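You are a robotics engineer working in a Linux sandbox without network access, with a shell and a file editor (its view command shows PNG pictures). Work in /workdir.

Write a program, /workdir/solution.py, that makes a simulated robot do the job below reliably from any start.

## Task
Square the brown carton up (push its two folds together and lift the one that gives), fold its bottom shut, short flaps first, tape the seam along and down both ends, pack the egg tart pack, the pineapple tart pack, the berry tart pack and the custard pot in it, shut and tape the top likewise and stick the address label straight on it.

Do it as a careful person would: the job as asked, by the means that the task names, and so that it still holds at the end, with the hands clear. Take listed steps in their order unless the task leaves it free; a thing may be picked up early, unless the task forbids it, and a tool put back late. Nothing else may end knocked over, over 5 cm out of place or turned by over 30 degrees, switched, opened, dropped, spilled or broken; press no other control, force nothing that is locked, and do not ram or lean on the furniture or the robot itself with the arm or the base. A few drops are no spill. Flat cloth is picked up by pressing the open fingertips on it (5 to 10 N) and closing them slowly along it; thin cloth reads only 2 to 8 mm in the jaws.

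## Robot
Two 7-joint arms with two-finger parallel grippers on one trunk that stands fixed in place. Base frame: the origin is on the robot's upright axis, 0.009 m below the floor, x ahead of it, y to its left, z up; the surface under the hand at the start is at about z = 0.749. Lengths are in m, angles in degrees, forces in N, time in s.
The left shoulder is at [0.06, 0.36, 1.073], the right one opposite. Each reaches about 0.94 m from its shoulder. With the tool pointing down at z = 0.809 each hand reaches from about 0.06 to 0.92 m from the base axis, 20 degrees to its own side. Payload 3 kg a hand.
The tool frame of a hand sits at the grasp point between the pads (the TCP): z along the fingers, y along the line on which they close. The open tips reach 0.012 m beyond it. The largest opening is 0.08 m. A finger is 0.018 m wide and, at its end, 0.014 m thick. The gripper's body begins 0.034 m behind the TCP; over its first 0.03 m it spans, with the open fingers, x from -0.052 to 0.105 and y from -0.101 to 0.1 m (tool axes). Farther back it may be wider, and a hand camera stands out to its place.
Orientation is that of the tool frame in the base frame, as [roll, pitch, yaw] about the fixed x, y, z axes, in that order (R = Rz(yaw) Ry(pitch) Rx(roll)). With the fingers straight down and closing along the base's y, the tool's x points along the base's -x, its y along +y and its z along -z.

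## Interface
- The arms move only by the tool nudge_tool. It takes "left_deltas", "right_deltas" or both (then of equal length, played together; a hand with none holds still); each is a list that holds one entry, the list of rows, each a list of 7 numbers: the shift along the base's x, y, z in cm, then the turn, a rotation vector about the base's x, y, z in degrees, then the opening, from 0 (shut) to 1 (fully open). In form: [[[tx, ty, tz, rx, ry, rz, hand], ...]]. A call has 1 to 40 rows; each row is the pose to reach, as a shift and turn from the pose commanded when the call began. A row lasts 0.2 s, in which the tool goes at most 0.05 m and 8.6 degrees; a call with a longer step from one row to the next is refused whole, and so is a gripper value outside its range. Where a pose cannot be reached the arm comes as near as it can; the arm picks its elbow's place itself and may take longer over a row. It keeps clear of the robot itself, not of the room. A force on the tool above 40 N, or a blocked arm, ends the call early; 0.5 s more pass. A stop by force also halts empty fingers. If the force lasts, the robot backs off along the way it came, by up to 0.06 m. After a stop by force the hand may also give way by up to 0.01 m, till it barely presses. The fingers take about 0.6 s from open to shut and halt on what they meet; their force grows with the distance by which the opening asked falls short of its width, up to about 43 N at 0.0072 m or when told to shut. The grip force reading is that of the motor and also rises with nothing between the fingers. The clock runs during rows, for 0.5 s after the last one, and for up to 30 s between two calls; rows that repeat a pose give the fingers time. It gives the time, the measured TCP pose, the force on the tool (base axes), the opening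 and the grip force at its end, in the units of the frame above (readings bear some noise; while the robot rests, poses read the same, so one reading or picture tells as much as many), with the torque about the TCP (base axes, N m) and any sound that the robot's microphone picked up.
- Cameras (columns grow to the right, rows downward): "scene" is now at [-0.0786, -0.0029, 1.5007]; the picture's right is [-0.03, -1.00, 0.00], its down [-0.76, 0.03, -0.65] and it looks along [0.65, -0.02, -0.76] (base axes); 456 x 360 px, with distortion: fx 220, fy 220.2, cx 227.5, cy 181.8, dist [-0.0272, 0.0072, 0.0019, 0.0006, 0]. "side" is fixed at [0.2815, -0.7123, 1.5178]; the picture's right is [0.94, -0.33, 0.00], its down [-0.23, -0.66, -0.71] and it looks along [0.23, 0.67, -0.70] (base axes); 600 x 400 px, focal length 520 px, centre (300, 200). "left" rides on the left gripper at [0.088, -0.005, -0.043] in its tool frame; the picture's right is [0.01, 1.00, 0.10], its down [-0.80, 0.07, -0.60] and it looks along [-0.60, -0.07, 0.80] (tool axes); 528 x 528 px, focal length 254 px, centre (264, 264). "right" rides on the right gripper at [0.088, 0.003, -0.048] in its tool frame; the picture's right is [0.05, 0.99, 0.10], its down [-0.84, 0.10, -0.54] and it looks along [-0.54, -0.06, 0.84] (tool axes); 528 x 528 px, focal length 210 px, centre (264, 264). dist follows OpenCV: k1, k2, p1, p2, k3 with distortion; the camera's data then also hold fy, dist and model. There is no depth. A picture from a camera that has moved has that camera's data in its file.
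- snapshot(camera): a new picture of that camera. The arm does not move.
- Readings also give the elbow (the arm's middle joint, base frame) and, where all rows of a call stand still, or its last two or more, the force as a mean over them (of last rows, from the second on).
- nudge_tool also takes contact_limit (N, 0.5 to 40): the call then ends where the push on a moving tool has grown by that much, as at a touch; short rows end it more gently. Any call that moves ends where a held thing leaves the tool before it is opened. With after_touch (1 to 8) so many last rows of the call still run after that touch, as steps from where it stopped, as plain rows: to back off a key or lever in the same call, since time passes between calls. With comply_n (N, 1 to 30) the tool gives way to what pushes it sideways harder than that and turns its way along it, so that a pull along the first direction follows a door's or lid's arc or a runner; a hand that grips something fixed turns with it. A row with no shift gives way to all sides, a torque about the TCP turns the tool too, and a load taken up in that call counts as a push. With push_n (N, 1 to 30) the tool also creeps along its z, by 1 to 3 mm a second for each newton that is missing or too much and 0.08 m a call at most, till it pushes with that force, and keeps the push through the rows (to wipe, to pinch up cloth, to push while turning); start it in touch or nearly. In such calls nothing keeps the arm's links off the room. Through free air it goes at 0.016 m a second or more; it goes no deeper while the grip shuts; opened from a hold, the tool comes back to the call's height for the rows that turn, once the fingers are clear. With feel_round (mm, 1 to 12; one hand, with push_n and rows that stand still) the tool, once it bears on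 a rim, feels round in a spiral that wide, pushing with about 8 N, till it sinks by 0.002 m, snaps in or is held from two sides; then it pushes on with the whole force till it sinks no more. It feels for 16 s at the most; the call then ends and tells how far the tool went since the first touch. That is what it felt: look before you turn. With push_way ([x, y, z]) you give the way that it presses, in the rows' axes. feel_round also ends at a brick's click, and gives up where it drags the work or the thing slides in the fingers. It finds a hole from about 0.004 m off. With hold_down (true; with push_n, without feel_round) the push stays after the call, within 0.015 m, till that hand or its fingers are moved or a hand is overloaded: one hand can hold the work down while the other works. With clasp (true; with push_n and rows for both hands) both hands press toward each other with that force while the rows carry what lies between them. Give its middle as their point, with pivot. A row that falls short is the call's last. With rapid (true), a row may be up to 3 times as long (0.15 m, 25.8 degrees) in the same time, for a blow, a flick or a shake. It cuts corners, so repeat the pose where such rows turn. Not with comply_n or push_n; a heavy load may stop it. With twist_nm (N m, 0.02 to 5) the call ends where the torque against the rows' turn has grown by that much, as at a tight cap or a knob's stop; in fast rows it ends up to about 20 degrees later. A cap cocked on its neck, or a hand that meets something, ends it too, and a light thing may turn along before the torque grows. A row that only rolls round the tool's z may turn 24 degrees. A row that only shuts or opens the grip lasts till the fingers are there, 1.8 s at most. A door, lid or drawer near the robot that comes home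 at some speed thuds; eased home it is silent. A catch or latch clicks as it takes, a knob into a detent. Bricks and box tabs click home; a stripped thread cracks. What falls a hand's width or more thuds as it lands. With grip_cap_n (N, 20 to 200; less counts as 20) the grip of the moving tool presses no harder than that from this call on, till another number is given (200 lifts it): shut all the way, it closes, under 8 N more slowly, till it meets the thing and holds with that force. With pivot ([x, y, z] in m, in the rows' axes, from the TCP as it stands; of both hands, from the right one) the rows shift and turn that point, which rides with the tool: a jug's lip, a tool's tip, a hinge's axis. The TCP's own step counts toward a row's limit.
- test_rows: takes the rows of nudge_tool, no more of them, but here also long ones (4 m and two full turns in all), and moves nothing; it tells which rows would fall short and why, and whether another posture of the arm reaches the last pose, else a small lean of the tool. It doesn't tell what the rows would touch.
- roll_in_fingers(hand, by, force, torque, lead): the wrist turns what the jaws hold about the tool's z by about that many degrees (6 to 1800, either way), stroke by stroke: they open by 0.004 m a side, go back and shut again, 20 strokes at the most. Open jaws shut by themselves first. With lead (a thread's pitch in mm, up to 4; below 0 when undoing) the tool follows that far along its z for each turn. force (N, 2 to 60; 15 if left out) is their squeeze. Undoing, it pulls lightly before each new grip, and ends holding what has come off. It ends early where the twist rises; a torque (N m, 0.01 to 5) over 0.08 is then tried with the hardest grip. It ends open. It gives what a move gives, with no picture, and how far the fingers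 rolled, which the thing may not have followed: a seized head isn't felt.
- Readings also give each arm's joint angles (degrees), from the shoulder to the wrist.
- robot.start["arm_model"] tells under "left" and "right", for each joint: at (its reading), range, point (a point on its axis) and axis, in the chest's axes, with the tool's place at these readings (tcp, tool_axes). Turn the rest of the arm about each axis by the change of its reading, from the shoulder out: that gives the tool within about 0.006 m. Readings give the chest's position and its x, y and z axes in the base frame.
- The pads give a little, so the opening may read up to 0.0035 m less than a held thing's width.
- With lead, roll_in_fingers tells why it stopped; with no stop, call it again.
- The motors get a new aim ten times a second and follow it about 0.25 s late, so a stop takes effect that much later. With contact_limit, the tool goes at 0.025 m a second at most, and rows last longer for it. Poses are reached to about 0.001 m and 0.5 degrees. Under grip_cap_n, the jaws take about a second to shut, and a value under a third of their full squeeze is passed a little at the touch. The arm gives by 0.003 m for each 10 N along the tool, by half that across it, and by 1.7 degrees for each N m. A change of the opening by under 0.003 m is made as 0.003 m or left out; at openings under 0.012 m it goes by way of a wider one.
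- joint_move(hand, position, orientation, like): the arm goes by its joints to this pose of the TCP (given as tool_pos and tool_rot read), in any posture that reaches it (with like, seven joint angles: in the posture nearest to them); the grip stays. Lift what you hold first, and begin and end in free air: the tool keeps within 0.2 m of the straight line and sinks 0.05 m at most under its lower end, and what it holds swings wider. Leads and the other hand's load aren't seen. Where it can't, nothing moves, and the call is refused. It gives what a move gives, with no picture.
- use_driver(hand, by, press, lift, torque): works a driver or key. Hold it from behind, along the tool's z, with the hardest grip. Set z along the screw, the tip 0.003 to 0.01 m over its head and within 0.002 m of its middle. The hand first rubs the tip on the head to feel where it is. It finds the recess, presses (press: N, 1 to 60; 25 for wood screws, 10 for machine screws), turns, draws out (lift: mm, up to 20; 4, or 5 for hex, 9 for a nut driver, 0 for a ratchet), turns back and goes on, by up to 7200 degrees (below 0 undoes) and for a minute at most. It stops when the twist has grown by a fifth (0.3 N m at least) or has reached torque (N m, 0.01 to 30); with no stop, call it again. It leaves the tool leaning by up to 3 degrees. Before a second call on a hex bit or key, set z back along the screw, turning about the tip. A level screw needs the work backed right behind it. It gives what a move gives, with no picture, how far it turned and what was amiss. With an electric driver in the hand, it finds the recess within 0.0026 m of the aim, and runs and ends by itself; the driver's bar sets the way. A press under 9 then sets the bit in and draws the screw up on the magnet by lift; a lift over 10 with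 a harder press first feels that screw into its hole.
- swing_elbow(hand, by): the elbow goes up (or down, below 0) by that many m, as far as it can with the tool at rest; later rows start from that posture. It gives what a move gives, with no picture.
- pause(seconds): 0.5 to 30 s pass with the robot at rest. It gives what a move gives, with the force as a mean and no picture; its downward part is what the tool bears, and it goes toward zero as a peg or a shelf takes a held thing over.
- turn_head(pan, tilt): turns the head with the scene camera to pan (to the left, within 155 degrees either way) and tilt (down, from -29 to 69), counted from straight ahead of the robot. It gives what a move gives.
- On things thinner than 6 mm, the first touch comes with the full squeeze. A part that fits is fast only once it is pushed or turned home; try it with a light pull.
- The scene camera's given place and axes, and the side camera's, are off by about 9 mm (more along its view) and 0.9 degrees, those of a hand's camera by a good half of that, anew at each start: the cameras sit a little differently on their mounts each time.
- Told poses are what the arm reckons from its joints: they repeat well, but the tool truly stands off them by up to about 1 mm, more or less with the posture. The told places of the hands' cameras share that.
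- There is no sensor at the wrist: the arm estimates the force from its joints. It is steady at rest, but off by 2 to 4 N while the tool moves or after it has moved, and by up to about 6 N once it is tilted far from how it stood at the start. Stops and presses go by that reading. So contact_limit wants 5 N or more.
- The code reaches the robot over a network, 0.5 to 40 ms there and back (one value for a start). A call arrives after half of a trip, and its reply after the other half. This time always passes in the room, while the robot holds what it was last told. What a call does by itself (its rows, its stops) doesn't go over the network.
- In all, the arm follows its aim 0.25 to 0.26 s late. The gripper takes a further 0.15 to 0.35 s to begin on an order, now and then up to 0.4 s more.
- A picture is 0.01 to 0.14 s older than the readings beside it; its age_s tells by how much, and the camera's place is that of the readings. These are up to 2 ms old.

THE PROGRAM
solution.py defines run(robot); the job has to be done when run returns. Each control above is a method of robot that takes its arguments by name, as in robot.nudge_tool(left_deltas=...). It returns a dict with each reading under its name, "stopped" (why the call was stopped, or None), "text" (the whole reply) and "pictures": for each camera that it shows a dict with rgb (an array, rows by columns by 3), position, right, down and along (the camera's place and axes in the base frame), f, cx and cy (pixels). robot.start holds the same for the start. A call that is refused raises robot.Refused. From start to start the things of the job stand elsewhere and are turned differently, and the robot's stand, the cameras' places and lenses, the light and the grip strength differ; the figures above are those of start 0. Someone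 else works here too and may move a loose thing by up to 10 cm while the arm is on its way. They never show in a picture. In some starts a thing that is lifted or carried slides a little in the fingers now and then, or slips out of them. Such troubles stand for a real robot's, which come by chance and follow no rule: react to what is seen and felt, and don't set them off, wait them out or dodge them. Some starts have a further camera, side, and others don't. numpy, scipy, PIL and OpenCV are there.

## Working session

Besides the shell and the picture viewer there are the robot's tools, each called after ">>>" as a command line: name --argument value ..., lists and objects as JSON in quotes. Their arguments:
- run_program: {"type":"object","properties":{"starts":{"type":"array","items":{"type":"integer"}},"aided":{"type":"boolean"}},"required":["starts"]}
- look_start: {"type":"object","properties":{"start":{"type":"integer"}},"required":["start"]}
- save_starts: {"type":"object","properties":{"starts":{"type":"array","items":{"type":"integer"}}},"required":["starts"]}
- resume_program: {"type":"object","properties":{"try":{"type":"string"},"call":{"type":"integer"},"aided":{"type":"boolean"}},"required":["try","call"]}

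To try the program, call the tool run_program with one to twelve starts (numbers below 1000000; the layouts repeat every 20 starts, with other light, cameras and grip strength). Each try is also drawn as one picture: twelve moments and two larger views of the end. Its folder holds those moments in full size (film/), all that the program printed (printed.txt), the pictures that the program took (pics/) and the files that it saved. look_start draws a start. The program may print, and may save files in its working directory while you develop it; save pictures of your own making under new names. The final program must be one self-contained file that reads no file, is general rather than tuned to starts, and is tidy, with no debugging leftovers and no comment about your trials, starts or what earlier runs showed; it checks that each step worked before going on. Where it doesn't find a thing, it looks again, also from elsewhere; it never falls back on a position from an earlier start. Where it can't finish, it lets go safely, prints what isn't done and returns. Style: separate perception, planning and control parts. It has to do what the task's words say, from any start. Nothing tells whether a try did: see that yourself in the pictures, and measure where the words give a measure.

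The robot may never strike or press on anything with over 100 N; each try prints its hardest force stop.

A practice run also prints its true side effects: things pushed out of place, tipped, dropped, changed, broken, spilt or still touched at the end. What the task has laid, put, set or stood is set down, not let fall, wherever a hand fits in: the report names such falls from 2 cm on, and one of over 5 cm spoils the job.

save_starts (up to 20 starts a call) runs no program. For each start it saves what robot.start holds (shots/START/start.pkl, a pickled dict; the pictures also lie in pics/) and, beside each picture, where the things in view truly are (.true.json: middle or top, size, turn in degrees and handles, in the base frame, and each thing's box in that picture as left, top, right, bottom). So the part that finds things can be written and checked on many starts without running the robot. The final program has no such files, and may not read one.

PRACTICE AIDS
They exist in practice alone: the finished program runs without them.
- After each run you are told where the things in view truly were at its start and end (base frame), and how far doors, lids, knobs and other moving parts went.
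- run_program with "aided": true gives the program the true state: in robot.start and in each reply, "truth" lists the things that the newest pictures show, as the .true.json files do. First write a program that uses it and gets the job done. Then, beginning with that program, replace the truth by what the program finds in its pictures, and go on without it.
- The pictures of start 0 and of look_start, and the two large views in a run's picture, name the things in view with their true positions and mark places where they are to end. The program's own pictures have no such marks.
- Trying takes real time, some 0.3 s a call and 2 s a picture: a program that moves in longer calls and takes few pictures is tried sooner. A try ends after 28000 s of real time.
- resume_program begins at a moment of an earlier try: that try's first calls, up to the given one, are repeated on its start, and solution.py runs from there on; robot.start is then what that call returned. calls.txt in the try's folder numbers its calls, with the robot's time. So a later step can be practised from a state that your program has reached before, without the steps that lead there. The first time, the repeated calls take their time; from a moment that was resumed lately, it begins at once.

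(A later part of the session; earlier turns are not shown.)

```bash
cd /workdir && cat src/c_perception.py
```

```text
# ======================================================================================
# Perception
# ======================================================================================

CAMERAS = ("left", "right", "scene")
COLOURS = {  # hue, saturation, and brightness in proportion to the table's
    "table": ((115, 200), (0.13, 0.6), (0, 9)), "brown": ((12, 48), (0.22, 1), (0, 9)),
    "yellow": ((36, 62), (0.48, 1), (0, 9)), "lime": ((62, 108), (0.25, 1), (0, 9)),
    "pink": ((-45, -4), (0.25, 0.62), (0, 9)), "blue": ((203, 240), (0.32, 1), (0, 9)),
    "red to orange": ((-14, 39), (0.48, 1), (0, 9)), "white": ((-80, 280), (0, 0.14), (1.3, 9))}
CELL = 0.01
TABLE_GRID = np.stack(np.meshgrid(np.arange(0.15, 1.25, CELL), np.arange(-0.8, 0.7, CELL), [0.0], indexing="ij"), -1)[:, :, 0]


class View:
    """A picture without distortion, its camera's frame, and what the robot's own hand covers of it."""

    def __init__(self, camera, picture, hand_blocks):
        self.camera, self.rgb, self.masks = camera, picture["rgb"], {}
        self.lens = np.array([[picture["f"], 0, picture["cx"] - 0.5],
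                              [0, picture.get("fy", picture["f"]), picture["cy"] - 0.5], [0, 0, 1]])
        if "dist" in picture:
            self.rgb = cv2.undistort(self.rgb, self.lens, np.array(picture["dist"]))
        axes = np.column_stack([picture["right"], picture["down"], picture["along"]])
        self.told = self.frame = pose(picture["position"], Rotation.from_matrix(axes).as_matrix())
        self.covered = self.silhouette(hand_blocks)

    def correct(self, mount, white):
        self.frame = self.told @ mount
        self.smooth = cv2.GaussianBlur((self.rgb / white).astype(np.float32), (0, 0), 0.7)
        self.hsv = cv2.cvtColor(self.smooth, cv2.COLOR_RGB2HSV)
        self.hsv[..., 0] = wrap(self.hsv[..., 0] - 100) + 100
        self.masks = {}

    def mask(self, colour):
        if colour not in self.masks:
            low, high = np.array(COLOURS[colour], float).T
            mask = cv2.inRange(self.hsv, low, high) > 0
            self.masks[colour] = mask if colour == "table" else ndimage.binary_fill_holes(mask & ~self.covered)
        return self.masks[colour]

    def project(self, points):
        seen = (points - self.frame[:3, 3]) @ self.frame[:3, :3]
        return seen[..., :2] / np.maximum(seen[..., 2:], 0.002) * self.lens.diagonal()[:2] + self.lens[:2, 2]

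    def silhouette(self, blocks):
        mask = np.zeros(self.rgb.shape[:2], np.uint8)
        for block in blocks:
            hull = cv2.convexHull((self.project(block.corners()).clip(-9000, 9000) * 4).astype(np.int32))
            cv2.fillConvexPoly(mask, hull, 1, shift=2)
        return mask > 0

    def distance(self, block):
        return norm(block.frame[:3, 3] - self.frame[:3, 3])


def pick(mask, pixels):
    """A mask's values at pixels, False outside the picture."""
    column, row = np.moveaxis((pixels + 1.5).clip(0, np.array(mask.shape[::-1]) + 1).astype(int), -1, 0)
    return np.pad(mask, 1)[row, column]


def white_balance(views):
    """The colour that a camera gives to a grey as bright as the table."""
    pixels = np.vstack([view.rgb[::4, ::4].reshape(-1, 3) for view in views]) + 0.5
    bright, white = pixels[(pixels.sum(1) > np.median(pixels.sum(1))) & (pixels.max(1) < 250)], np.ones(3)
    for limit in (0.4, 0.25, 0.15, 0.1):
        grey = bright[(bright / white).min(1) > (1 - limit) * (bright / white).max(1)]
        white = np.median(grey / grey.mean(1, keepdims=True), axis=0)
    hue, saturation, value = cv2.cvtColor((pixels / white).astype(np.float32)[None], cv2.COLOR_RGB2HSV)[0].T
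    return white * np.median(value[(abs(hue - 160) < 35) & (saturation > 0.15) & (value > 30)])


def match_features(views):
    """Pairs of rays that seem to show one spot: the numbers of their views (n, 2) and the rays (n, 2, 3)."""
    rays, looks = [], []
    for view in views:
        finder = cv2.SIFT_create(900, contrastThreshold=0.015, enable_precise_upscale=True)
        spots, look = finder.detectAndCompute(cv2.cvtColor(view.rgb, cv2.COLOR_RGB2GRAY), np.uint8(~view.covered))
        rays.append([unit(inv(view.lens) @ (*spot.pt, 1)) for spot in spots])
        looks.append(np.sqrt(look / look.sum(1, keepdims=True)))
    matches = [((i, j), (rays[i][best.queryIdx], rays[j][best.trainIdx]))
               for i, j in itertools.combinations(range(len(views)), 2)
               for best, second in cv2.BFMatcher().knnMatch(looks[i], looks[j], k=2) if best.distance < 0.78 * second.distance]
    return map(np.array, zip(*matches))


def calibrate(views):
    """How each camera truly sits against its told place: so that matched rays meet."""
    def mounts(errors):
        return {camera: pose(error[:3] * 0.005, Rotation.from_rotvec(error[3:] * 0.5, degrees=True).as_matrix())
                for camera, error in zip(CAMERAS, errors.reshape(-1, 6))}

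    def misses(errors):
        mount = mounts(errors)
        frames = np.array([view.told @ mount[view.camera] for view in views])[pairs]
        first, second = np.einsum("nkij,nkj->kni", frames[..., :3, :3], rays)
        across, base = np.cross(first, second), frames[:, 1, :3, 3] - frames[:, 0, :3, 3]
        spread = norm(across, axis=1) + 1e-9
        ranges = [(np.cross(base, ray) * across).sum(1) / spread ** 2 for ray in (second, first)]
        return 230 * (base * across).sum(1) / spread / np.hypot(*ranges), (np.minimum(*ranges) > 0.12) & (spread > 0.05)

    pairs, rays = match_features(views)
    errors = np.zeros(6 * len(CAMERAS))
    for gate in (15, 4, 1.5):
        miss, plausible = misses(errors)
        good = plausible & (abs(miss) < gate)
        errors = least_squares(lambda e: np.append(misses(e)[0][good], 0.3 * e), errors, loss="cauchy", f_scale=gate / 4).x
    return mounts(errors)


def colour_share(views, colour, points):
    """For each point, in which part of the views that could show it it has this colour."""
    shown, coloured = 0.0, 0.0
    for view in views:
        pixels = view.project(points)
        shown, coloured = shown + pick(~view.covered, pixels), coloured + pick(view.mask(colour), pixels)
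    return coloured / np.maximum(shown, (len(views) + 3) / 4)


def guess(thing, views, places):
    """Up to three copies of a thing, placed and turned so that its colour shows all over it and not beside it."""
    def some(points, count):
        return points[np.random.default_rng(0).permutation(len(points))[:count]]

    def share(points, yaw=0):
        return colour_share(views, thing.colour, places[:, None] + at(turn(Z, yaw), points)).mean(1)

    blocks = thing.but(pose()).coloured_blocks()
    within = some(np.vstack([block.points(block.half.max() / 2, 0.004) for block in blocks]), 60)
    corners = np.vstack([block.corners() for block in blocks])
    low, high = corners.min(0), corners.max(0)
    around = Block(pose(), low - (0.02, 0.02, 0), (*high[:2] + 0.02, low[2])).points(0.02)
    around = some(around[Block(pose(), low, high).distance(around) > 0.015], 30)
    places = places[np.argsort(-share(within[np.argsort(norm(within[:, :2], axis=1))[:8]]))[:1000]]
    yaws = yaw_of(thing.frame) + wrap(np.arange(0, thing.period, 15), thing.period)
    scores = np.array([share(within, yaw) - 0.6 * share(around, yaw) for yaw in yaws])
    for _ in range(3):
        if scores.max() > 0.2:
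            i, j = np.unravel_index(scores.argmax(), scores.shape)
            yield thing.but(flat(*places[j], yaws[i]))
            scores[np.ix_(abs(wrap(yaws - yaws[i], thing.period)) < 40, norm(places - places[j], axis=1) < 0.04)] = 0


def outline(view, blocks, hidden):
    """Points along the outline that blocks show, as mixes of their corners, and the outward normals there."""
    corners = [block.corners() for block in blocks]
    pixels, one = view.project(np.vstack(corners)), np.eye(sum(map(len, corners)))
    ahead = (np.vstack(corners) - view.frame[:3, 3]) @ view.frame[:3, 2] > 0.02
    mixes, normals = [one[:0]], [pixels[:0]]
    for numbers in np.split(np.arange(len(one)), np.cumsum([len(part) for part in corners])[:-1]):
        ring = numbers[cv2.convexHull(np.float32(pixels[numbers]), returnPoints=False)[:, 0]]
        for i, j in zip(ring, np.roll(ring, -1)):
            way = pixels[j] - pixels[i]
            count = min(round(norm(way) / 4), 40)
            if count and ahead[i] and ahead[j]:
                part = (np.arange(count)[:, None] + 0.5) / count
                mixes.append(one[i] * (1 - part) + one[j] * part)
                normals.append(np.tile(unit((way[1], -way[0])), (count, 1)))
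    mixes, normals = np.vstack(mixes), np.vstack(normals)
    spots = view.project(mixes @ np.vstack(corners))
    shape = cv2.morphologyEx(np.uint8(view.silhouette(blocks)), cv2.MORPH_CLOSE, np.ones((5, 5))) > 0
    free = pick(~(shape | hidden), spots + 3 * normals) & pick(~hidden, spots - 3 * normals)
    return mixes[free], normals[free]


def find_edges(view, colour, spots, normals, reach):
    """How many pixels along each normal the colour ends; NaN where it doesn't within reach."""
    steps = np.arange(-reach - 3, reach + 4)
    lines = np.float32(spots[:, None] + steps[:, None] * normals[:, None])
    ending = ndimage.correlate1d(np.float32(pick(view.mask(colour), lines)), (1, 1, 1, 0, -1, -1, -1), axis=1)
    contrast = norm(np.gradient(cv2.remap(view.smooth, lines, None, cv2.INTER_LINEAR, borderMode=cv2.BORDER_REPLICATE), axis=1), axis=2)
    score = ((ending >= 2) * contrast * (1 - 0.5 * abs(steps) / reach))[:, 3:-3]
    best = score.argmax(1) + 3
    before, peak, after = (contrast[np.arange(len(spots)), best + k] for k in (-1, 0, 1))
    fraction = ((after - before) / np.maximum(4 * peak - 2 * before - 2 * after, 1e-6)).clip(-1, 1)
    return np.where(score.max(1) > 0, steps[best] + fraction, np.nan)


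def fit(thing, views, freedoms, others=(), reaches=(0.025, 0.015, 0.008, 0.004, 0.004)):
    """A copy of the thing whose outline lies on the pictures' edges, and the part of the outline that does."""
    def corners_of(twin):
        return np.vstack([block.corners() for block in twin.coloured_blocks()])

    nearest = [min(map(view.distance, thing.coloured_blocks())) for view in views]
    hidden = [view.covered | view.silhouette([block for block in others if view.distance(block) < near])
              for view, near in zip(views, nearest)]
    for reach in reaches:
        blocks, corners = thing.coloured_blocks(), corners_of(thing)
        variants = np.array([corners_of(thing.varied(name, 1)) for name in freedoms])
        slopes, gaps = [np.zeros((0, len(freedoms)))], [np.zeros(0)]
        for view, near, mask in zip(views, nearest, hidden):
            mixes, normals = outline(view, blocks, mask)
            if len(mixes):
                spots = view.project(mixes @ corners)
                gaps.append(find_edges(view, thing.colour, spots, normals, max(2, round(reach * view.lens[0, 0] / near))))
                slopes.append(((view.project(mixes @ variants) - spots) * normals).sum(2).T)
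        slopes, gaps, change = np.vstack(slopes), np.nan_to_num(np.hstack(gaps), nan=1e4), np.zeros(len(freedoms))
        for scale in np.geomspace(reach * 400, reach * 150, 6):
            weighted = slopes.T / (1 + ((gaps - slopes @ change) / scale) ** 2) * (gaps < 1e3)
            change = np.linalg.solve(weighted @ slopes + 0.05 * np.eye(len(freedoms)), weighted @ gaps)
        for name, steps in zip(freedoms, change):
            thing = thing.varied(name, steps)
    return thing, (abs(gaps - slopes @ change) < 2).sum() / (len(gaps) + 4)


def find_table(views, height):
    """The table, as a block whose x axis points away from the robot."""
    green = ndimage.binary_opening(colour_share(views, "table", TABLE_GRID + height * Z) > 0.45)
    if not green.any():
        raise Trouble("the table is not to be seen")
    parts = ndimage.label(ndimage.binary_dilation(green, iterations=5))[0] * green
    cells = TABLE_GRID[parts == np.bincount(parts[green]).argmax()]
    frame = turn(Z, wrap(cv2.minAreaRect(np.float32(cells[:, :2]))[2], 90))
    cells = at(inv(frame), cells)
    return Block(frame, cells.min(0), cells.max(0) + height * Z)


class Clutter:
    """Whatever stands on the table without being part of the job.

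    Space counts as taken unless a picture shows the table or a known thing through it.
    """
    LAYERS = 30

    def __init__(self, views, table, known):
        self.origin = TABLE_GRID[0, 0] + 2 * table.half[2] * Z
        cells = TABLE_GRID + self.origin[2] * Z
        green = [ndimage.binary_opening(view.mask("table") & ~view.covered) for view in views]
        bare = np.any([pick(mask, view.project(cells)) for view, mask in zip(views, green)], axis=0)
        under = np.min([block.distance(TABLE_GRID + block.frame[2, 3] * Z) for block in known], axis=0) < 0.018
        doubtful = ndimage.binary_opening((table.distance(cells - 0.1 * Z) < -0.01) & ~bare & ~under, np.ones((3, 3)))
        stacks = cells[doubtful][:, None] + np.arange(self.LAYERS)[:, None] * CELL * Z
        before_table = np.any([pick(mask, view.project(stacks)) for view, mask in zip(views, green)], axis=0)
        before_known = np.any([pick(view.silhouette(known), view.project(stacks)) for view in views], axis=0)
        empty = np.maximum.accumulate(before_table, axis=1) | before_known
        taken = np.zeros(bare.shape + (self.LAYERS + 14,), bool)
        taken[doubtful, :self.LAYERS] = np.maximum.accumulate(~empty[:, ::-1], axis=1)[:, ::-1]
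        taken[-1] = True
        self.field = (ndimage.distance_transform_edt(~taken) - 0.5) * CELL

    def distance(self, points):
        return ndimage.map_coordinates(self.field, np.moveaxis(points - self.origin, -1, 0) / CELL, order=1, mode="nearest")
```

```bash
cd /workdir && cat src/d_planning.py src/e_control.py
```

```text
# ======================================================================================
# Planning: the arms' kinematics, clearance, postures and routes
# ======================================================================================

JOINT_LOW = np.array([-164, -99, -164, 6, -164, -33, -209.0])
JOINT_HIGH = np.array([164, 99, 164, 174, 164, 179, 119.0])
MIRROR = {"left": -1, "right": 1}
SHOULDER = {"left": np.array([0.06, 0.36, 1.073]), "right": np.array([0.06, -0.36, 1.073])}
UPPER_ARM, FOREARM, ELBOW_OFFSET, WRIST_OFFSET, TOOL_LENGTH = 0.316, 0.384, 0.0825, 0.088, 0.207
LINKS = np.array([(0, 0, 0), (0, 0, 0), (0, 0, UPPER_ARM), (ELBOW_OFFSET, 0, 0), (-ELBOW_OFFSET, 0, FOREARM),
                  (0, 0, 0), (-WRIST_OFFSET, 0, 0)])
PARKED = np.array([-8, -38, 0, 135, 0, 83, -10.0])
TIP = 0.012            # the fingertips beyond the TCP
FINGER_HALF = 0.009    # half a finger's width, along the tool's x
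FINGER_THICK = 0.014   # along the tool's y
NO_BALLS = np.zeros((0, 4))
PALM_BALLS = np.array([(0, y, z, 0.023) for y in (-0.08, -0.055, -0.028, 0, 0.028, 0.055, 0.08) for z in (-0.058, -0.088)]
                      + [(0.088, 0, -0.057, 0.021), (0.088, 0, -0.09, 0.018), (0.07, 0, -0.125, 0.03),
                         (-0.036, 0, -0.06, 0.017), (-0.036, 0, -0.09, 0.017), (0, 0.065, -0.125, 0.028)])
ARM_RADII = np.array([0.065, 0.062, 0.062, 0.062, 0.06, 0.06, 0.055, 0.036, 0.036, 0.058, 0.055, 0.05, 0.05, 0.05, 0.048])
ROBOT_BLOCKS = [Block(pose(), (-0.3, -0.5, 0), (0.2, 0.5, 0.75)), Block(pose(), (-0.22, -0.1, 0), (-0.02, 0.1, 1.6))]


def hand_balls(opening, load=NO_BALLS):
    """The hand and what it carries, as balls in the tool frame."""
    side = (opening + FINGER_THICK) / 2
    fingers = [(0, s * (side + out), z, radius) for s in (-1, 1)
               for out, z, radius in ((0, 0.004, 0.008), (0, -0.008, 0.009), (0.004, -0.025, 0.012))]
    return np.vstack([fingers, PALM_BALLS, load])


def clearance(centres, radii, blocks):
    """The least distance between balls (..., n, 3) and blocks."""
    return np.min([(block.distance(centres) - radii).min(-1) for block in blocks], axis=0)


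def path_clearance(poses, balls, blocks):
    """The same for balls that ride with the tool through some poses."""
    return clearance(np.array([at(frame, balls[:, :3]) for frame in poses]), balls[:, 3], blocks).min()


def spin(axis, angles):
    """Rotation matrices about a coordinate axis; angles in radians."""
    i, j = (axis + 1) % 3, (axis + 2) % 3
    matrices = np.zeros(angles.shape + (3, 3))
    matrices[..., axis, axis] = 1
    matrices[..., i, i] = matrices[..., j, j] = np.cos(angles)
    matrices[..., j, i], matrices[..., i, j] = np.sin(angles), -np.sin(angles)
    return matrices


def forward(hand, joints):
    """For postures (n, 7): the TCP, the tool's axes, and a point on and the axis of each joint."""
    angles, mirror = np.radians(joints), MIRROR[hand]
    point, axes = np.tile(SHOULDER[hand], (len(joints), 1)), np.tile(np.eye(3), (len(joints), 1, 1))
    points, hinges = [], []
    for j, link in enumerate(LINKS):
        point = point + axes @ link
        points.append(point)
        hinges.append(axes[:, :, 1] if j % 2 else mirror * axes[:, :, 2])
        axes = axes @ (spin(1, angles[:, j]) if j % 2 else spin(2, mirror * angles[:, j]))
    return point + TOOL_LENGTH * axes[:, :, 2], axes, np.stack(points, 1), np.stack(hinges, 1)


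def tool_pose(hand, joints):
    tcp, axes, _, _ = forward(hand, joints[None])
    return pose(tcp[0], axes[0])


def postures(hand, target, step=3.0):
    """All postures that reach a pose, one family member for each step of the last joint."""
    mirror = MIRROR[hand]
    q7 = np.radians(np.arange(JOINT_LOW[6], JOINT_HIGH[6], step))
    axes6 = target[:3, :3] @ spin(2, -mirror * q7)
    wrist = at(target, 0, 0, -TOOL_LENGTH) + WRIST_OFFSET * axes6[:, :, 0] - SHOULDER[hand]
    upper, fore = math.hypot(ELBOW_OFFSET, UPPER_ARM), math.hypot(ELBOW_OFFSET, FOREARM)
    found = []
    with np.errstate(invalid="ignore"):
        q4 = (math.atan2(ELBOW_OFFSET, UPPER_ARM) + math.atan2(ELBOW_OFFSET, FOREARM)
              + np.arccos(((wrist ** 2).sum(1) - upper ** 2 - fore ** 2) / (2 * upper * fore)))
        wrist4 = spin(1, -q4) @ (LINKS[2] + LINKS[3]) + LINKS[4]
        wrist6 = np.einsum("nij,ni->nj", axes6, wrist)
        roll = np.arcsin(-wrist6[:, 1] / wrist4[:, 0])
        for q5, s in itertools.product((roll, np.pi - roll), (1, -1)):
            q6 = np.arctan2(wrist4[:, 0] * np.cos(q5), wrist4[:, 2]) - np.arctan2(wrist6[:, 0], wrist6[:, 2])
            axes3 = axes6 @ spin(1, -q6) @ spin(2, -q5) @ spin(1, -q4)
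            q1, q3 = np.arctan2(s * axes3[:, 1, 2], s * axes3[:, 0, 2]), np.arctan2(s * axes3[:, 2, 1], -s * axes3[:, 2, 0])
            found.append(np.column_stack([mirror * q1, s * np.arccos(axes3[:, 2, 2]), mirror * q3, q4, mirror * q5, q6, q7]))
        middle = (JOINT_LOW + JOINT_HIGH) / 2
        joints = wrap(np.degrees(np.vstack(found)) - middle) + middle
        return joints[((joints > JOINT_LOW) & (joints < JOINT_HIGH)).all(1) & (abs(joints[:, 2]) < 110)]


def follow(hand, joints, poses):
    """How the arm follows poses from each of these postures (n, 7): (n, poses, 7), and its worst miss."""
    track, miss = [], np.zeros(len(joints))
    for target in poses:
        for _ in range(3):
            tcp, axes, points, hinges = forward(hand, joints)
            error = np.hstack([target[:3, 3] - tcp, 0.15 * np.cross(axes.transpose(0, 2, 1), target[:3, :3].T).sum(1)])
            jacobian = np.concatenate([np.cross(hinges, tcp[:, None] - points), 0.3 * hinges], 2)
            gain = np.linalg.solve(jacobian.transpose(0, 2, 1) @ jacobian + 1e-4 * np.eye(6), error[..., None])
            joints = joints + np.degrees((jacobian @ gain)[..., 0])
        miss = np.maximum(miss, norm(error, axis=1))
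        track.append(joints)
    return np.stack(track, 1), miss


def body_balls(hand, joints, tool_balls):
    """Centres (..., n, 3) and radii of the balls that stand for an arm and its hand."""
    tcp, axes, points, hinges = forward(hand, joints.reshape(-1, 7))
    shoulder, elbow, wrist = points[:, 0], points[:, 3], points[:, 4]
    upper, fore, elbow_axis, wrist_axis = MIRROR[hand] * hinges[:, 2], MIRROR[hand] * hinges[:, 4], hinges[:, 3], hinges[:, 5]
    arm = [shoulder + 0.12 * upper, shoulder + 0.22 * upper, elbow + 0.045 * elbow_axis, elbow - 0.045 * elbow_axis]
    arm += [wrist - back * fore - out * wrist_axis for back, out in
            ((0.3, 0), (0.23, 0), (0.18, 0.04), (0.12, 0.08), (0.07, 0.09), (0, 0.072), (0, 0.02), (0, 0))]
    arm += [tcp - back * axes[:, :, 2] for back in (0.242, 0.192, 0.142)]
    centres = np.concatenate([np.stack(arm, 1), tcp[:, None] + tool_balls[:, :3] @ axes.transpose(0, 2, 1)], 1)
    return centres.reshape(joints.shape[:-1] + (-1, 3)), np.concatenate([ARM_RADII, tool_balls[:, 3]])


def gap_between(first, second):
    """The least distance between two sets of body balls."""
    (a, a_radii), (b, b_radii) = first, second
    square = (a ** 2).sum(-1)[..., :, None] + (b ** 2).sum(-1)[..., None, :] - 2 * a @ np.swapaxes(b, -1, -2)
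    return (np.sqrt(np.maximum(square, 0)) - a_radii[:, None] - b_radii).min((-1, -2))


def column_gap(centres, radii):
    """The least distance of forearm, hand and load from the columns that carry the shoulders."""
    centres, radii = centres[..., 6:, :], radii[6:]
    gaps = []
    for shoulder in SHOULDER.values():
        way = centres - shoulder
        way[..., 2] = np.maximum(way[..., 2], 0)
        gaps.append((norm(way, axis=-1) - radii - 0.11).min(-1))
    return np.minimum(*gaps)


def shortfall(value, wanted):
    """0 where a margin is as large as wanted, 1 where it is used up, and growing from there."""
    return np.maximum(1 - value / wanted, 0) ** 2


def rate_postures(hand, poses, now, tool_balls, blocks):
    """Postures to start a stroke in, best first: their tracks and costs (under 1 is feasible)."""
    starts = postures(hand, poses[0])
    if len(starts) < 30:
        starts = postures(hand, poses[0], 0.7)
    if not len(starts):
        return np.zeros((0, len(poses), 7)), np.zeros(0)
    tracks, miss = follow(hand, starts, poses)
    margins = np.minimum(tracks - JOINT_LOW, JOINT_HIGH - tracks)
    margins[..., 3] = np.minimum(tracks[..., 3] - 35, 2 * (JOINT_HIGH[3] - tracks[..., 3]))
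    centres, radii = body_balls(hand, tracks, tool_balls)
    links = clearance(centres[..., :len(ARM_RADII), :], ARM_RADII, blocks + ROBOT_BLOCKS).min(1)
    jerk = abs(np.diff(tracks, axis=1, prepend=tracks[:, :1])).max((1, 2))
    costs = (shortfall(margins.min((1, 2)) - 4, 22) + shortfall(links, 0.05) + miss * 500 + shortfall(45 - jerk, 25)
             + shortfall(column_gap(centres, radii).min(1), 0.05)
             + 0.001 * abs(tracks[..., 1:3]).max(1).sum(1) / 2 + 0.0003 * abs(starts - now).sum(1))
    order = np.argsort(costs)
    return tracks[order], costs[order]


def plan_stroke(paths, joints, tool_balls, blocks, alone=False):
    """The best postures to follow paths ({hand: poses}) from, and the cost. A hand with no path stays."""
    rows = subdivide(paths, 0.04, 10)
    rated = {hand: rate_postures(hand, rows[hand], joints[hand], tool_balls[hand], blocks) for hand in paths}
    if not all(len(costs) for _, costs in rated.values()):
        return None, math.inf
    if alone:
        return {hand: rated[hand][0][0, 0] for hand in paths}, max(rated[hand][1][0] for hand in paths)
    options = {}
    for hand in HANDS:
        tracks, costs = rated.get(hand, (joints[hand][None, None], np.zeros(1)))
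        count = max(1, int((costs < costs[0] + 0.7).sum()))
        picks = np.unique((np.linspace(0, 1, 16) ** 2 * (count - 1)).astype(int))
        options[hand] = [(tracks[i, 0], costs[i], body_balls(hand, tracks[i], tool_balls[hand])) for i in picks]
    best = None, math.inf
    for left, right in itertools.product(options["left"], options["right"]):
        cost = norm([left[1], right[1], shortfall(gap_between(left[2], right[2]).min() + 0.015, 0.08)])
        if cost < best[1]:
            best = {hand: start for hand, start in zip(HANDS, (left[0], right[0])) if hand in paths}, cost
    return best


def plan_route(hand, start, goal, tool_balls, other_arm, blocks):
    """Postures that lead from start to goal in straight joint moves clear of everything, or None."""
    def room(joints):
        centres, radii = body_balls(hand, joints, tool_balls)
        return np.min([clearance(centres, radii, blocks + ROBOT_BLOCKS), column_gap(centres, radii),
                       gap_between((centres, radii), other_arm) - 0.01], axis=0)

    def free(joints):
        wanted = [np.minimum(0.035, left - 0.003 + 0.001 * abs(joints - end).max(1)) for end, left in zip(ends, room_at_ends)]
        return room(joints) >= np.minimum(*wanted)

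    def leg_is_free(i, j):
        return free(np.linspace(nodes[i], nodes[j], int(abs(nodes[i] - nodes[j]).max() / 2.5) + 2)).all()

    ends = np.array([start, goal])
    room_at_ends, nodes = room(ends), ends
    if leg_is_free(0, 1):
        return [goal]
    raised = [follow(hand, end[None], [shift(0, 0, 0.04 * k) @ tool_pose(hand, end) for k in range(1, 7)])[0][0, 1::2]
              for end in ends]
    random = np.random.default_rng(0)
    mixes = random.dirichlet((1, 1, 0.7), 90) @ [start, goal, PARKED] + random.normal(0, 18, (90, 7))
    extra = np.clip(np.vstack(raised + [PARKED, mixes]), JOINT_LOW + 6, JOINT_HIGH - 6)
    nodes = np.vstack([ends, extra[free(extra) & (extra[:, 3] > 45)]])
    lengths = norm((nodes[:, None] - nodes) * (1, 1, 1, 1, 0.6, 0.6, 0.4), axis=2) + 20
    checked = set()
    while True:
        total, previous = dijkstra(lengths, indices=1, return_predecessors=True)
        if math.isinf(total[0]):
            return None
        way = [0]
        while way[-1] != 1:
            way.append(previous[way[-1]])
        for i, j in zip(way, way[1:]):
            if (i, j) not in checked and not leg_is_free(i, j):
                lengths[i, j] = lengths[j, i] = 0
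                break
            checked.add((i, j))
        else:
            return list(nodes[way[1:]])


def short_legs(hand, start, goal):
    """Split a straight joint move into legs on which the tool keeps close to a straight line."""
    tcp = forward(hand, np.linspace(start, goal, 11))[0]
    stray = norm(tcp - np.linspace(tcp[0], tcp[-1], 11), axis=1).max()
    if stray < 0.1 and tcp[:, 2].min() > min(tcp[0, 2], tcp[-1, 2]) - 0.02 and abs(goal - start).max() < 110:
        return [goal]
    middle = (start + goal) / 2
    return short_legs(hand, start, middle) + short_legs(hand, middle, goal)


# ======================================================================================
# Control
# ======================================================================================

ROW_TIME, MOST_ROWS, WIDEST = 0.2, 40, 0.08


class Arms:
    """Both arms: poses in, robot calls out."""

    def __init__(self, robot, obstacles):
        self.robot, self.obstacles, self.reading = robot, obstacles, robot.start
        self.aim = {hand: self.pose(hand) for hand in HANDS}
        self.opening = {hand: min(self.width(hand), WIDEST) for hand in HANDS}
        self.load = {hand: NO_BALLS for hand in HANDS}
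        self.sounds = []

    def pose(self, hand):
        rotation = Rotation.from_euler("xyz", self.reading[hand + "_tool_rot"], degrees=True)
        return pose(self.reading[hand + "_tool_pos"], rotation.as_matrix())

    def force(self, hand):
        return np.array(self.reading[hand + "_wrist_force"])

    def width(self, hand):
        return self.reading[hand + "_gripper_width"]

    def joints(self):
        return {hand: np.array(self.reading[hand + "_joint angles"]) for hand in HANDS}

    def balls(self):
        return {hand: hand_balls(self.width(hand), self.load[hand]) for hand in HANDS}

    def _call(self, control, **arguments):
        self.reading = getattr(self.robot, control)(**arguments)
        self.sounds += [sound for sound in self.reading.get("heard", "").split(", ") if sound]

    def _play(self, rows, **options):
        """Send rows of poses ({hand: poses}). False if the robot stopped on the way."""
        for first in range(0, max(map(len, rows.values())), MOST_ROWS):
            part = {hand: poses[first:first + MOST_ROWS] for hand, poses in rows.items()}
            deltas = {hand + "_deltas": [[[*map(float, (row[:3, 3] - self.aim[hand][:3, 3]) * 100),
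                                           *map(float, rotation_between(self.aim[hand], row)),
                                           float(np.clip(self.opening[hand] / WIDEST, 0, 1))] for row in poses]]
                      for hand, poses in part.items()}
            self._call("nudge_tool", **deltas, **options)
            if self.reading["stopped"] or any("out of reach" in key for key in self.reading):
                self.aim.update({hand: self.pose(hand) for hand in part})
                return False
            self.aim.update({hand: poses[-1] for hand, poses in part.items()})
        return True

    def try_move(self, paths, speed=0.2, turning=40, settle=0, **options):
        """Go through poses ({hand: pose or poses}) in straight lines. False if stopped on the way."""
        paths = {hand: [self.aim[hand], *np.reshape(path, (-1, 4, 4))] for hand, path in paths.items()}
        rows = subdivide(paths, speed * ROW_TIME, turning * ROW_TIME)
        return self._play({hand: poses[1:] + poses[-1:] * settle for hand, poses in rows.items()}, **options)

    def move(self, paths, speed=0.2, **options):
        if not self.try_move(paths, speed, **options):
            raise Trouble("a move was cut short (%s)" % (self.reading["stopped"] or "out of reach"))

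    def nudge(self, hand, way, speed=0.2, **options):
        self.move({hand: shift(way) @ self.aim[hand]}, speed, **options)

    def touch(self, hand, target, limit=6):
        """Go slowly toward a pose. True if something was met before it."""
        return not self.try_move({hand: target}, 0.025, contact_limit=limit)

    def grip(self, openings, **options):
        self.opening.update(openings)
        self._play({hand: [self.aim[hand]] * 2 for hand in openings}, **options)

    def wait(self, seconds):
        self._call("pause", seconds=seconds)

    def plan(self, paths, alone=False):
        return plan_stroke(paths, self.joints(), self.balls(), self.obstacles(), alone)

    def _routes(self, goals):
        """Routes for a list of (hand, posture), one arm after the other, or None."""
        joints, balls, routes = self.joints(), self.balls(), []
        for hand, goal in goals:
            other_arm = body_balls(OTHER[hand], joints[OTHER[hand]], balls[OTHER[hand]])
            route = plan_route(hand, joints[hand], goal, balls[hand], other_arm, self.obstacles())
            if route is None:
                return None
            routes.append((hand, route))
            joints[hand] = goal
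        return routes

    def travel(self, goals):
        """Bring arms to postures ({hand: joints}) through free air."""
        orders = list(itertools.permutations(goals.items()))
        if len(goals) == 2:
            orders += [((order[1][0], PARKED), *order) for order in orders]
        routes = next(filter(None, map(self._routes, orders)), None)
        if routes is None:
            raise Trouble("no free way for the arm")
        for hand, route in routes:
            for via in route:
                for leg in short_legs(hand, self.joints()[hand], via):
                    if abs(leg - self.joints()[hand]).max() > 2:
                        self._joint_move(hand, leg)

    def _joint_move(self, hand, joints):
        target = tool_pose(hand, joints)
        angles = Rotation.from_matrix(target[:3, :3]).as_euler("xyz", degrees=True)
        try:
            self._call("joint_move", hand=hand, position=target[:3, 3].tolist(), orientation=angles.tolist(),
                       like=joints.tolist())
        except self.robot.Refused as refusal:
            raise Trouble("the arm refused a move (%s)" % refusal) from None
        self.aim[hand] = self.pose(hand) if self.reading["stopped"] else target
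        if self.reading["stopped"]:
            raise Trouble("the arm was stopped (%s)" % self.reading["stopped"])

    def reach(self, paths):
        """Go to the first poses of paths, in postures from which the rest can be followed."""
        goals, cost = self.plan(paths)
        if cost > 0.6 and len(paths) == 1:
            self.park(*set(HANDS) - set(paths))
            goals, cost = self.plan(paths)
        if cost > 1:
            raise Trouble("the work is out of the arms' reach")
        self.travel(goals)

    def park(self, *hands):
        self.travel({hand: PARKED for hand in hands or HANDS})
```

```bash
cd /workdir && cat dev/n.py dev/dry dev/show dev/last dev/ptest.py dev/survey1.py dev/top1.py
```

```text
"""dev layer on top of src: truth-based world"""
import glob, builtins, time, os, pickle
for _f in sorted(glob.glob('/workdir/src/*.py')): exec(compile(open(_f).read(),_f,'exec'))
np.set_printoptions(precision=4,suppress=True,linewidth=160)
def print(*a):
    with open('log.txt','a') as f: builtins.print(*a,file=f)
class Dev(Arms):
    def __init__(s,robot,zt=0.7422):
        s.T={}; s.zt=zt; s.extra=[]; s.t0=time.time()
        for t in robot.start.get('truth',[]): s.T[t['name']]=t
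        Arms.__init__(s,robot,s.blocks)
        for h in HANDS:
            if s.reading[h+'_grip_force']>8: s.opening[h]=0
    def blocks(s):
        B=[Block(pose(),(0.2,-1,0),(1.2,1,s.zt+0.0))]+s.extra
        for n,t in s.T.items():
            if 'foot_top_z' in t and 'size' in t and 'brown' not in n and t['foot_top_z'][0]<s.zt+.02:
                h=np.array(t['size'])/2; B.append(Block(flat(*t['centre'][:2],0,t.get('yaw',0)),(-h[0],-h[1],s.zt),(h[0],h[1],t['foot_top_z'][1])))
        return B
    def _call(s,control,**a):
        Arms._call(s,control,**a)
        extra={k[:30]:v for k,v in s.reading.items() if not k.startswith(('left_','right_','chest','head','time','text','truth','pict')) and 'joints allow' not in k and v}
        if extra: print('   !',extra)
    def plan(s,paths,alone=False):
        t=time.time(); g,c=Arms.plan(s,paths,alone); print('   plan %.2f'%c,g and {h[0]:q.round().astype(int).tolist() for h,q in g.items()},'%.1fs'%(time.time()-t)); return g,c
    def snap(s,*cams):
        s.seen={}; out=[]
        for c in cams or ('side',):
            r=s.robot.snapshot(camera=c); out.append(r['pictures'][c])
            for t in r.get('truth',[]): s.T[t['name']]=t; s.seen[t['name']]=t
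        return out
    def say(s,tag,*cams):
        if cams: s.snap(*cams); T=s.seen
        else:
            T={t['name']:t for t in s.reading.get('truth',[])}; s.T.update(T)
        a=' '.join(''.join(w[0] if w!='back' else 'k' for w in n.split()[2:])+'=%g'%t['now'] for n,t in sorted(T.items()) if abs(t.get('now',0))>1.5 and abs(t.get('now',0)-90)>1.5)
        c=T.get('brown carton')
        print(tag,'t',s.reading['time_s'],'(%d)'%(time.time()-s.t0),'FL',s.force('left'),'FR',s.force('right'),a,(c['centre'],c.get('yaw'),c.get('tilt')) if c else '')
    def box(s,cams=('side','scene')):
        """frame at the middle of the tube: x=u, y=v(top), z=front->back"""
        s.snap(*cams); T=s.seen
        g=lambda n: np.array(T[n]['centre']) if n in T else None
        f,k,l,r=[g('brown carton'+n) for n in ('',' back wall',' left wall',' right wall')]
        c=(l+r)/2 if l is not None and r is not None else (f+k)/2
        u=unit(r-c if r is not None else c-l); w=k-c if k is not None else c-f
        w=unit(w-u*(w@u)); return pose(c,np.column_stack([u,np.cross(w,u),w]))
def look(target,direction,dist,up=Z):
    Rc=aim(np.array([0.088,0,-0.045]),[-0.57,-0.06,0.82],np.array([-0.82,0.08,-0.57]))
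    return aim(np.array(target)-unit(direction)*dist,direction,-up)@inv(Rc)
def truth(k):
    import json; T={}
    for f in sorted(glob.glob('/workdir/shots/%d/pics/*.true.json'%k)):
        for t in json.load(open(f))['things']:
            if 'centre' in t and (t['name'] not in T or t['centre'][2]>T[t['name']]['centre'][2]): T[t['name']]=t
    return T
def tblocks(T,skip=()):
    zt=min(t['foot_top_z'][0] for n,t in T.items() if 'pack' in n); B={'table':Block(pose(),(0.2,-1,0),(1.2,1,zt))}
    for n,t in T.items():
        if 'foot_top_z' in t and 'size' in t and 'brown' not in n and n not in skip and n!='address label':
            h=np.array(t['size'])/2; B[n]=Block(flat(*t['centre'][:2],0,t.get('yaw',0)),(-h[0],-h[1],zt),(h[0],h[1],t['foot_top_z'][1]))
    return B
def ev(paths,B=None,op=.03,load=NO_BALLS,v=True):
    B=B or [Block(pose(),(0.2,-1,0),(1.2,1,.7422))]; tb={'left':hand_balls(op),'right':hand_balls(op,load)}
    g,c=plan_stroke(paths,{h:PARKED for h in HANDS},tb,B)
    if g and v:
        rows=subdivide(paths,.04,10); W={h:follow(h,g[h][None],rows[h])[0][0] if h in g else PARKED[None] for h in HANDS}; bb={h:body_balls(h,W[h],tb[h]) for h in HANDS}
        builtins.print('cost %.2f gap %.3f'%(c,gap_between(bb['left'],bb['right']).min()),*['%s %s m%.0f l%.3f h%.3f'%(h[0],g[h].round().astype(int).tolist(),np.minimum(W[h]-JOINT_LOW,JOINT_HIGH-W[h]).min(),clearance(bb[h][0][:,:15],ARM_RADII,B).min(),path_clearance(rows[h],PALM_BALLS,B)) for h in g])
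    return c
class Fake:
    """kinematic stand-in"""
    class Refused(Exception): pass
    def __init__(s,T=None):
        s.q={h:PARKED.copy() for h in HANDS}; s.w={h:.08 for h in HANDS}; s.t=0; s.n=0; s.T=list((T or {}).values()); s.start=s.read()
    def read(s,**kw):
        r=dict(time_s=round(s.t,1),stopped=None,truth=s.T,pictures={c:None for c in ('side','scene')+HANDS},**kw); s.n+=1
        for h in HANDS:
            T=tool_pose(h,s.q[h]); r.update({h+'_tool_pos':T[:3,3],h+'_tool_rot':Rotation.from_matrix(T[:3,:3]).as_euler('xyz',degrees=True),h+'_wrist_force':[0,0,0],h+'_ft_torque':[0,0,0],h+'_gripper_width':s.w[h],h+'_grip_force':0,h+'_joint angles':s.q[h]})
        return r
    def nudge_tool(s,**a):
        kw={}
        for h in HANDS:
            if h+'_deltas' in a:
                T=tool_pose(h,s.q[h]); rows=np.array(a[h+'_deltas'][0]); s.w[h]=rows[-1,6]*.08
                W,miss=follow(h,s.q[h][None],[pose(T[:3,3]+r[:3]/100,Rotation.from_rotvec(r[3:6],degrees=True).as_matrix()@T[:3,:3]) for r in rows]); s.q[h]=W[0,-1]
                if miss[0]>.003 or (W<JOINT_LOW).any() or (W>JOINT_HIGH).any(): kw[h+' out of reach']=str(s.q[h].round())
        s.t+=.2*len(rows)+.5; return s.read(**kw)
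    def joint_move(s,hand,like,**a): s.q[hand]=np.array(like); s.t+=2.2; return s.read()
    def pause(s,seconds): s.t+=seconds; return s.read()
    def snapshot(s,camera): return s.read()
    def turn_head(s,**a): return s.read()
tip=lambda p,z,x: aim(np.array(p,float),z,x)@shift(0,0,-TIP)
#!/bin/bash
mkdir -p /tmp/dry; cd /tmp/dry; rm -f log.txt; python3 -c "
import runpy; g=runpy.run_path('/workdir/solution.py'); g['Dev'].box=lambda *a:g['pose'](); g['run'](g['Fake'](g['truth'](${1:-4})))" 2>&1 | tail -3; grep -E 'plan|!' log.txt | sed "s/'//g" | cut -c1-150
#!/bin/bash
cd /workdir; d=$(dev/last); cat $d/log.txt | sed 's/ kw=[0-9.]*//; s/ rw=[0-9.]*//; s/  */ /g' | cut -c1-170; tail -1 $d/calls.txt
#!/bin/bash
ls -d /workdir/runs/* | tail -${1:-1}
import sys; sys.path.insert(0,'/workdir/dev')
from n import *
import builtins; print=builtins.print
def handblocks(F,w): return [Block(F,(-.025,-.1,-.06),(.025,.1,-.032))]+[Block(F,(-.013,s*(w/2-.004),z0),(.013,s*(w/2+o),z1)) for s in (-1,1) for o,z0,z1 in ((.02,-.02,.016),(.034,-.04,-.012))]
def load(k):
    D,T=pickle.load(open('/workdir/runs/059_start%d/survey.pkl'%k,'rb'))
    views=[View(c,p,handblocks(tool_pose(c,q[c]),.08) if c in HANDS else []) for c,p,q in D]; M=calibrate(views)
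    for c in CAMERAS:
        W=white_balance([v for v in views if v.camera==c])
        for v in views:
            if v.camera==c: v.correct(M[c],W)
    return views,T
def draw(v,things):
    im=cv2.resize((v.smooth*90).clip(0,255).astype(np.uint8)[...,::-1],None,fx=2,fy=2)
    for t in things:
        B=t.coloured_blocks(); m,n=outline(v,B,v.covered)
        for p in v.project(m@np.vstack([b.corners() for b in B])): cv2.circle(im,tuple(((p+.5)*2).astype(int).tolist()),1,(0,0,255),-1)
    im[cv2.resize(np.uint8(v.covered),None,fx=2,fy=2)>0]//=2
    return im
if __name__=='__main__':
  maps=[]
  for k in map(int,sys.argv[1:]):
    t0=time.time(); views,T=load(k); zt=T['brown carton']['centre'][2]-.002; z=.74; found=[]; top=find_table(views,z)
    for th,free,off,dy in ((Blank(),('z','length','width','height'),.08,0),(Pack('egg tart pack','yellow'),('length','width','height'),0,0),(Pack('pineapple tart pack','lime'),('length','width','height'),0,0),(Pack('berry tart pack','pink'),('length','width','height'),0,0),(Pot(),('width','z'),0,0),(Gun(),('z',),0,0),(Feeder(),('length','width','height'),0,90),(Label(),('z','length','width'),0,90)):
        P=TABLE_GRID[top]+(z+.075*isinstance(th,Label))*Z
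        if isinstance(th,Label): P=P[norm(P-found[-1].frame[:3,3],axis=1)<.09]
        th.frame=flat(0,0,0,-90); R=[fit(g,views,('x','y','yaw')+free,[b for f in found for b in f.blocks() if not isinstance(f,(Blank,Feeder))]) for g in guess(th,views,P)]
        f,sc=max(R,key=lambda r:r[1]); found.append(f); z=zt
        t=T.get('brown carton' if off else th.name.replace('tape','red tape'))
        if t: e=1000*at(inv(flat(*t['centre'][:2],zt,t['yaw'])@shift(off,0,0)),f.frame[:3,3]); print(k,th.name[:5],' '.join('%.2f'%r[1] for r in R),e.round(1),'%.1f'%wrap(yaw_of(f.frame)-t['yaw']-dy,th.period),(1000*(np.array(list(f.measures.values()))-(t['size'][:len(f.measures)] if isinstance(f,(Pack,Pot)) else 0))).round(1))
    S=Clutter(views,top,zt,[b for f in found for b in f.blocks()]); print('%.1fs'%(time.time()-t0))
    maps.append(cv2.resize(np.uint8(np.dstack([(S.field<0).sum(2)*7]*2+[top*120]))[::-1,::-1],None,fx=3,fy=3,interpolation=0))
  cv2.imwrite('/workdir/v/a.png',np.hstack([draw(views[i],found) for i in (2,7)])[:820]); cv2.imwrite('/workdir/v/b.png',np.vstack([np.hstack(maps[i:i+3]) for i in range(0,len(maps),3)]))
import sys; sys.path.insert(0,'/workdir/dev')
from n import *
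def run(robot):
    b=Dev(robot); b.data=[]
    try: go(b)
    except Trouble as e: print('!!',e)
    pickle.dump((b.data,b.T),open('survey.pkl','wb'))
VIEWS=[((.40,.12,1.10),(.62,.05),Z),((.60,.22,1.12),(.62,.2),-X),((.55,.40,1.10),(.60,.1),Z),((.55,-.1,1.10),(.60,.2),Z),((.5,.05,1.15),(.55,.05),Y)]
def go(b):
    b.blocks=b.obstacles=lambda:[Block(pose(),(.2,-1,0),(1.3,1,.84)),Block(pose(),(.78,-1,0),(1.3,1,1.02))]
    def snap(c): b.data.append((c,b.snap(c)[0],b.joints()))
    b.park(); b.robot.turn_head(pan=-3,tilt=50); b.wait(.5); snap('scene')
    for h,m in (('left',1),('right',-1)):
        for c,t,up in VIEWS:
            c=np.array(c)*(1,m,1); t=np.array([*t,.74])*(1,m,1)
            V=min((look(t,t-c,norm(t-c),s*up) for s in ((1,-1) if up[1] else (-1,) if up[2] else (1,))),key=lambda V:Arms.plan(b,{h:[V]})[1])
            b.reach({h:[V]}); b.wait(.5); snap(h); print('!',V[:3,3],V[:3,2])
        b.park(h)
import sys; sys.path.insert(0,'/workdir/dev')
from n import *
def run(robot):
    try: go(Dev(robot))
    except Trouble as e: print('!!',e)
S=dict(left=-1,right=1)
def go(b):
    C=flat(.502,-.072,b.zt,-61); b.snap('side'); TOP=C@shift(0,0,.106)
    b.T={n:t for n,t in b.T.items() if 'pack' not in n and 'pot' not in n}
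    b.extra=[Block(C,(-.124,-.084,0),(.124,.084,.184)),Block(C,(-.124,-.145,.1),(.124,.145,.157))]
    b.extra=[Block(C,(-.124,-.084,0),(.124,.084,.14)),Block(C,(-.124,-.145,.1),(.124,.145,.157))]
    def LP(s,t):
        r=np.interp(t,[-10,0,45,90],[.08,.08,.055,.05]); l=np.interp(t,[0,60],[12,25]); n=s*Y*cos(max(t,0))-Z*sin(max(t,0))
        F=tip((0,-s*(.0815-r*sin(t)),r*cos(t)-.002-np.interp(t,[0,45],[.015,0])),-Z*cos(l)+s*Y*sin(l)-s*X*sin(20),-s*Y)
        return TOP@shift(-n*(.002+abs(n@F[:3,:2])@(.009,.014)))@F
    arc=lambda s:[LP(s,-62)@shift(0,0,-.07)]+[LP(s,t) for t in (-62,-45,-25,-5,10,25,40,60,75,85,92)]
    A=lambda h: TOP@tip((.002,-.045,h),-Z,-Y)
    b.opening={h:0 for h in HANDS}
    for t in (60,75,85,92,97): b.move({h:LP(s,t) for h,s in S.items()},.05,settle=1); b.say(t,'side')
    b.wait(6); b.say('held')
    b.move({h:[LP(s,50),shift(0,0,.05)@LP(s,10)] for h,s in S.items()},.08); b.extra=[Block(C,(-.124,-.084,0),(.124,.084,.17))]; b.park(); b.say('free','side')
    GH=shift(-.048,-.018,.001)@turn(Y,-28)@aim(ORIGIN,-Z,X); H=flat(.501,-.313,.771,2)@GH
    def R(s,h,e,pry=0):
        P=aim(np.array([s,0,h]),-Y,X*cos(e)-Z*sin(e))@shift(-.141,.05,0)@GH; return TOP@turn(Y,pry,P[:3,3])@P
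    L=lambda s,h,lat=0,l=0: TOP@tip((s,lat,h),-Z*cos(l)+X*sin(l),-X)
    b.grip({'right':.06,'left':.068}); b.reach({'right':[shift(0,0,.12)@H,H]}); b.move({'right':H},.06); b.grip({'right':0},grip_cap_n=20); b.move({'right':shift(0,0,.15)@H},.1)
    b.T.pop('red tape gun',0); b.load['right']=carry_balls(inv(GH),Block(pose(),(-.153,-.062,-.028),(.153,.062,.028)).balls())
    ac=lambda s0,A,E,P:[(s0+.0175*cos(a),-.006+.0175*sin(a),e,p) for a,e,p in zip(A,E,P)]
    far=[(.165,.11,80),(.16,-.048,80),(.145,-.048,80),(.1365,-.048,80,4),(.1365,-.006,80,7)]+ac(.118,(15,30,45,60,75,90),[80]*6,(7,6.5,5.5,4,2,0))+[(.07,.011,85)]
    top=[(0,.011,70),(-.06,.011,50),(-.1,.011,38,1)]; near=ac(-.118,(90,105,120,135,150,165,180),[36]*7,(1.5,1.5,1,0,-1,-2,-3))+[(-.134,-.05,36,-3)]
    b.reach({'left':[L(-.1,.09,0,22),L(-.1,0,0,22),L(-.1,-.004)]}); b.move({'left':[L(-.1,.004,0,22),L(-.1,.001),L(-.1,-.005)]},.05); b.say('gable','side')
    goals,c=b.plan({'right':[R(*p) for p in far+top+near+[(-.136,-.05,60)]]},True); b.travel(goals)
    b.move({'right':[R(*p) for p in far[1:3]]},.1)
    for part in (far[3:4],far[4:5],far[5:]): b.move({'right':[R(*p) for p in part]},.03); b.say(part[-1])
    b.move({'left':[L(-.1,.06),L(-.1,.2,.2)]}); b.move({'right':[R(*p) for p in top]},.05); b.say('top','side')
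    b.opening['left']=.02; b.move({'left':[L(.03,.1,.1),L(.03,.015,.05)]}); b.move({'left':L(.03,-.005,.05)},.04)
    for part in (near[:-1],near[-1:]): b.move({'right':[R(*p) for p in part]},.03); b.say(part[-1])
    for e in (46,52,56,60):
        b.sounds=[]; b.move({'right':R(-.136,-.05,e)},.05); b.say(e)
        if 'snap' in b.sounds: break
    b.move({'right':[R(-.17,-.04,50),R(-.19,.1,50)]},.1); b.move({'left':L(.03,.12,.05)}); b.extra=[Block(C,(-.124,-.084,0),(.124,.084,.106))]; b.park(); b.say('end','side','scene')
    b.reach({'left':[look(at(TOP,-.1,0,-.02),TOP[:3,0]-.7*Z,.25)]}); b.snap('left')
```

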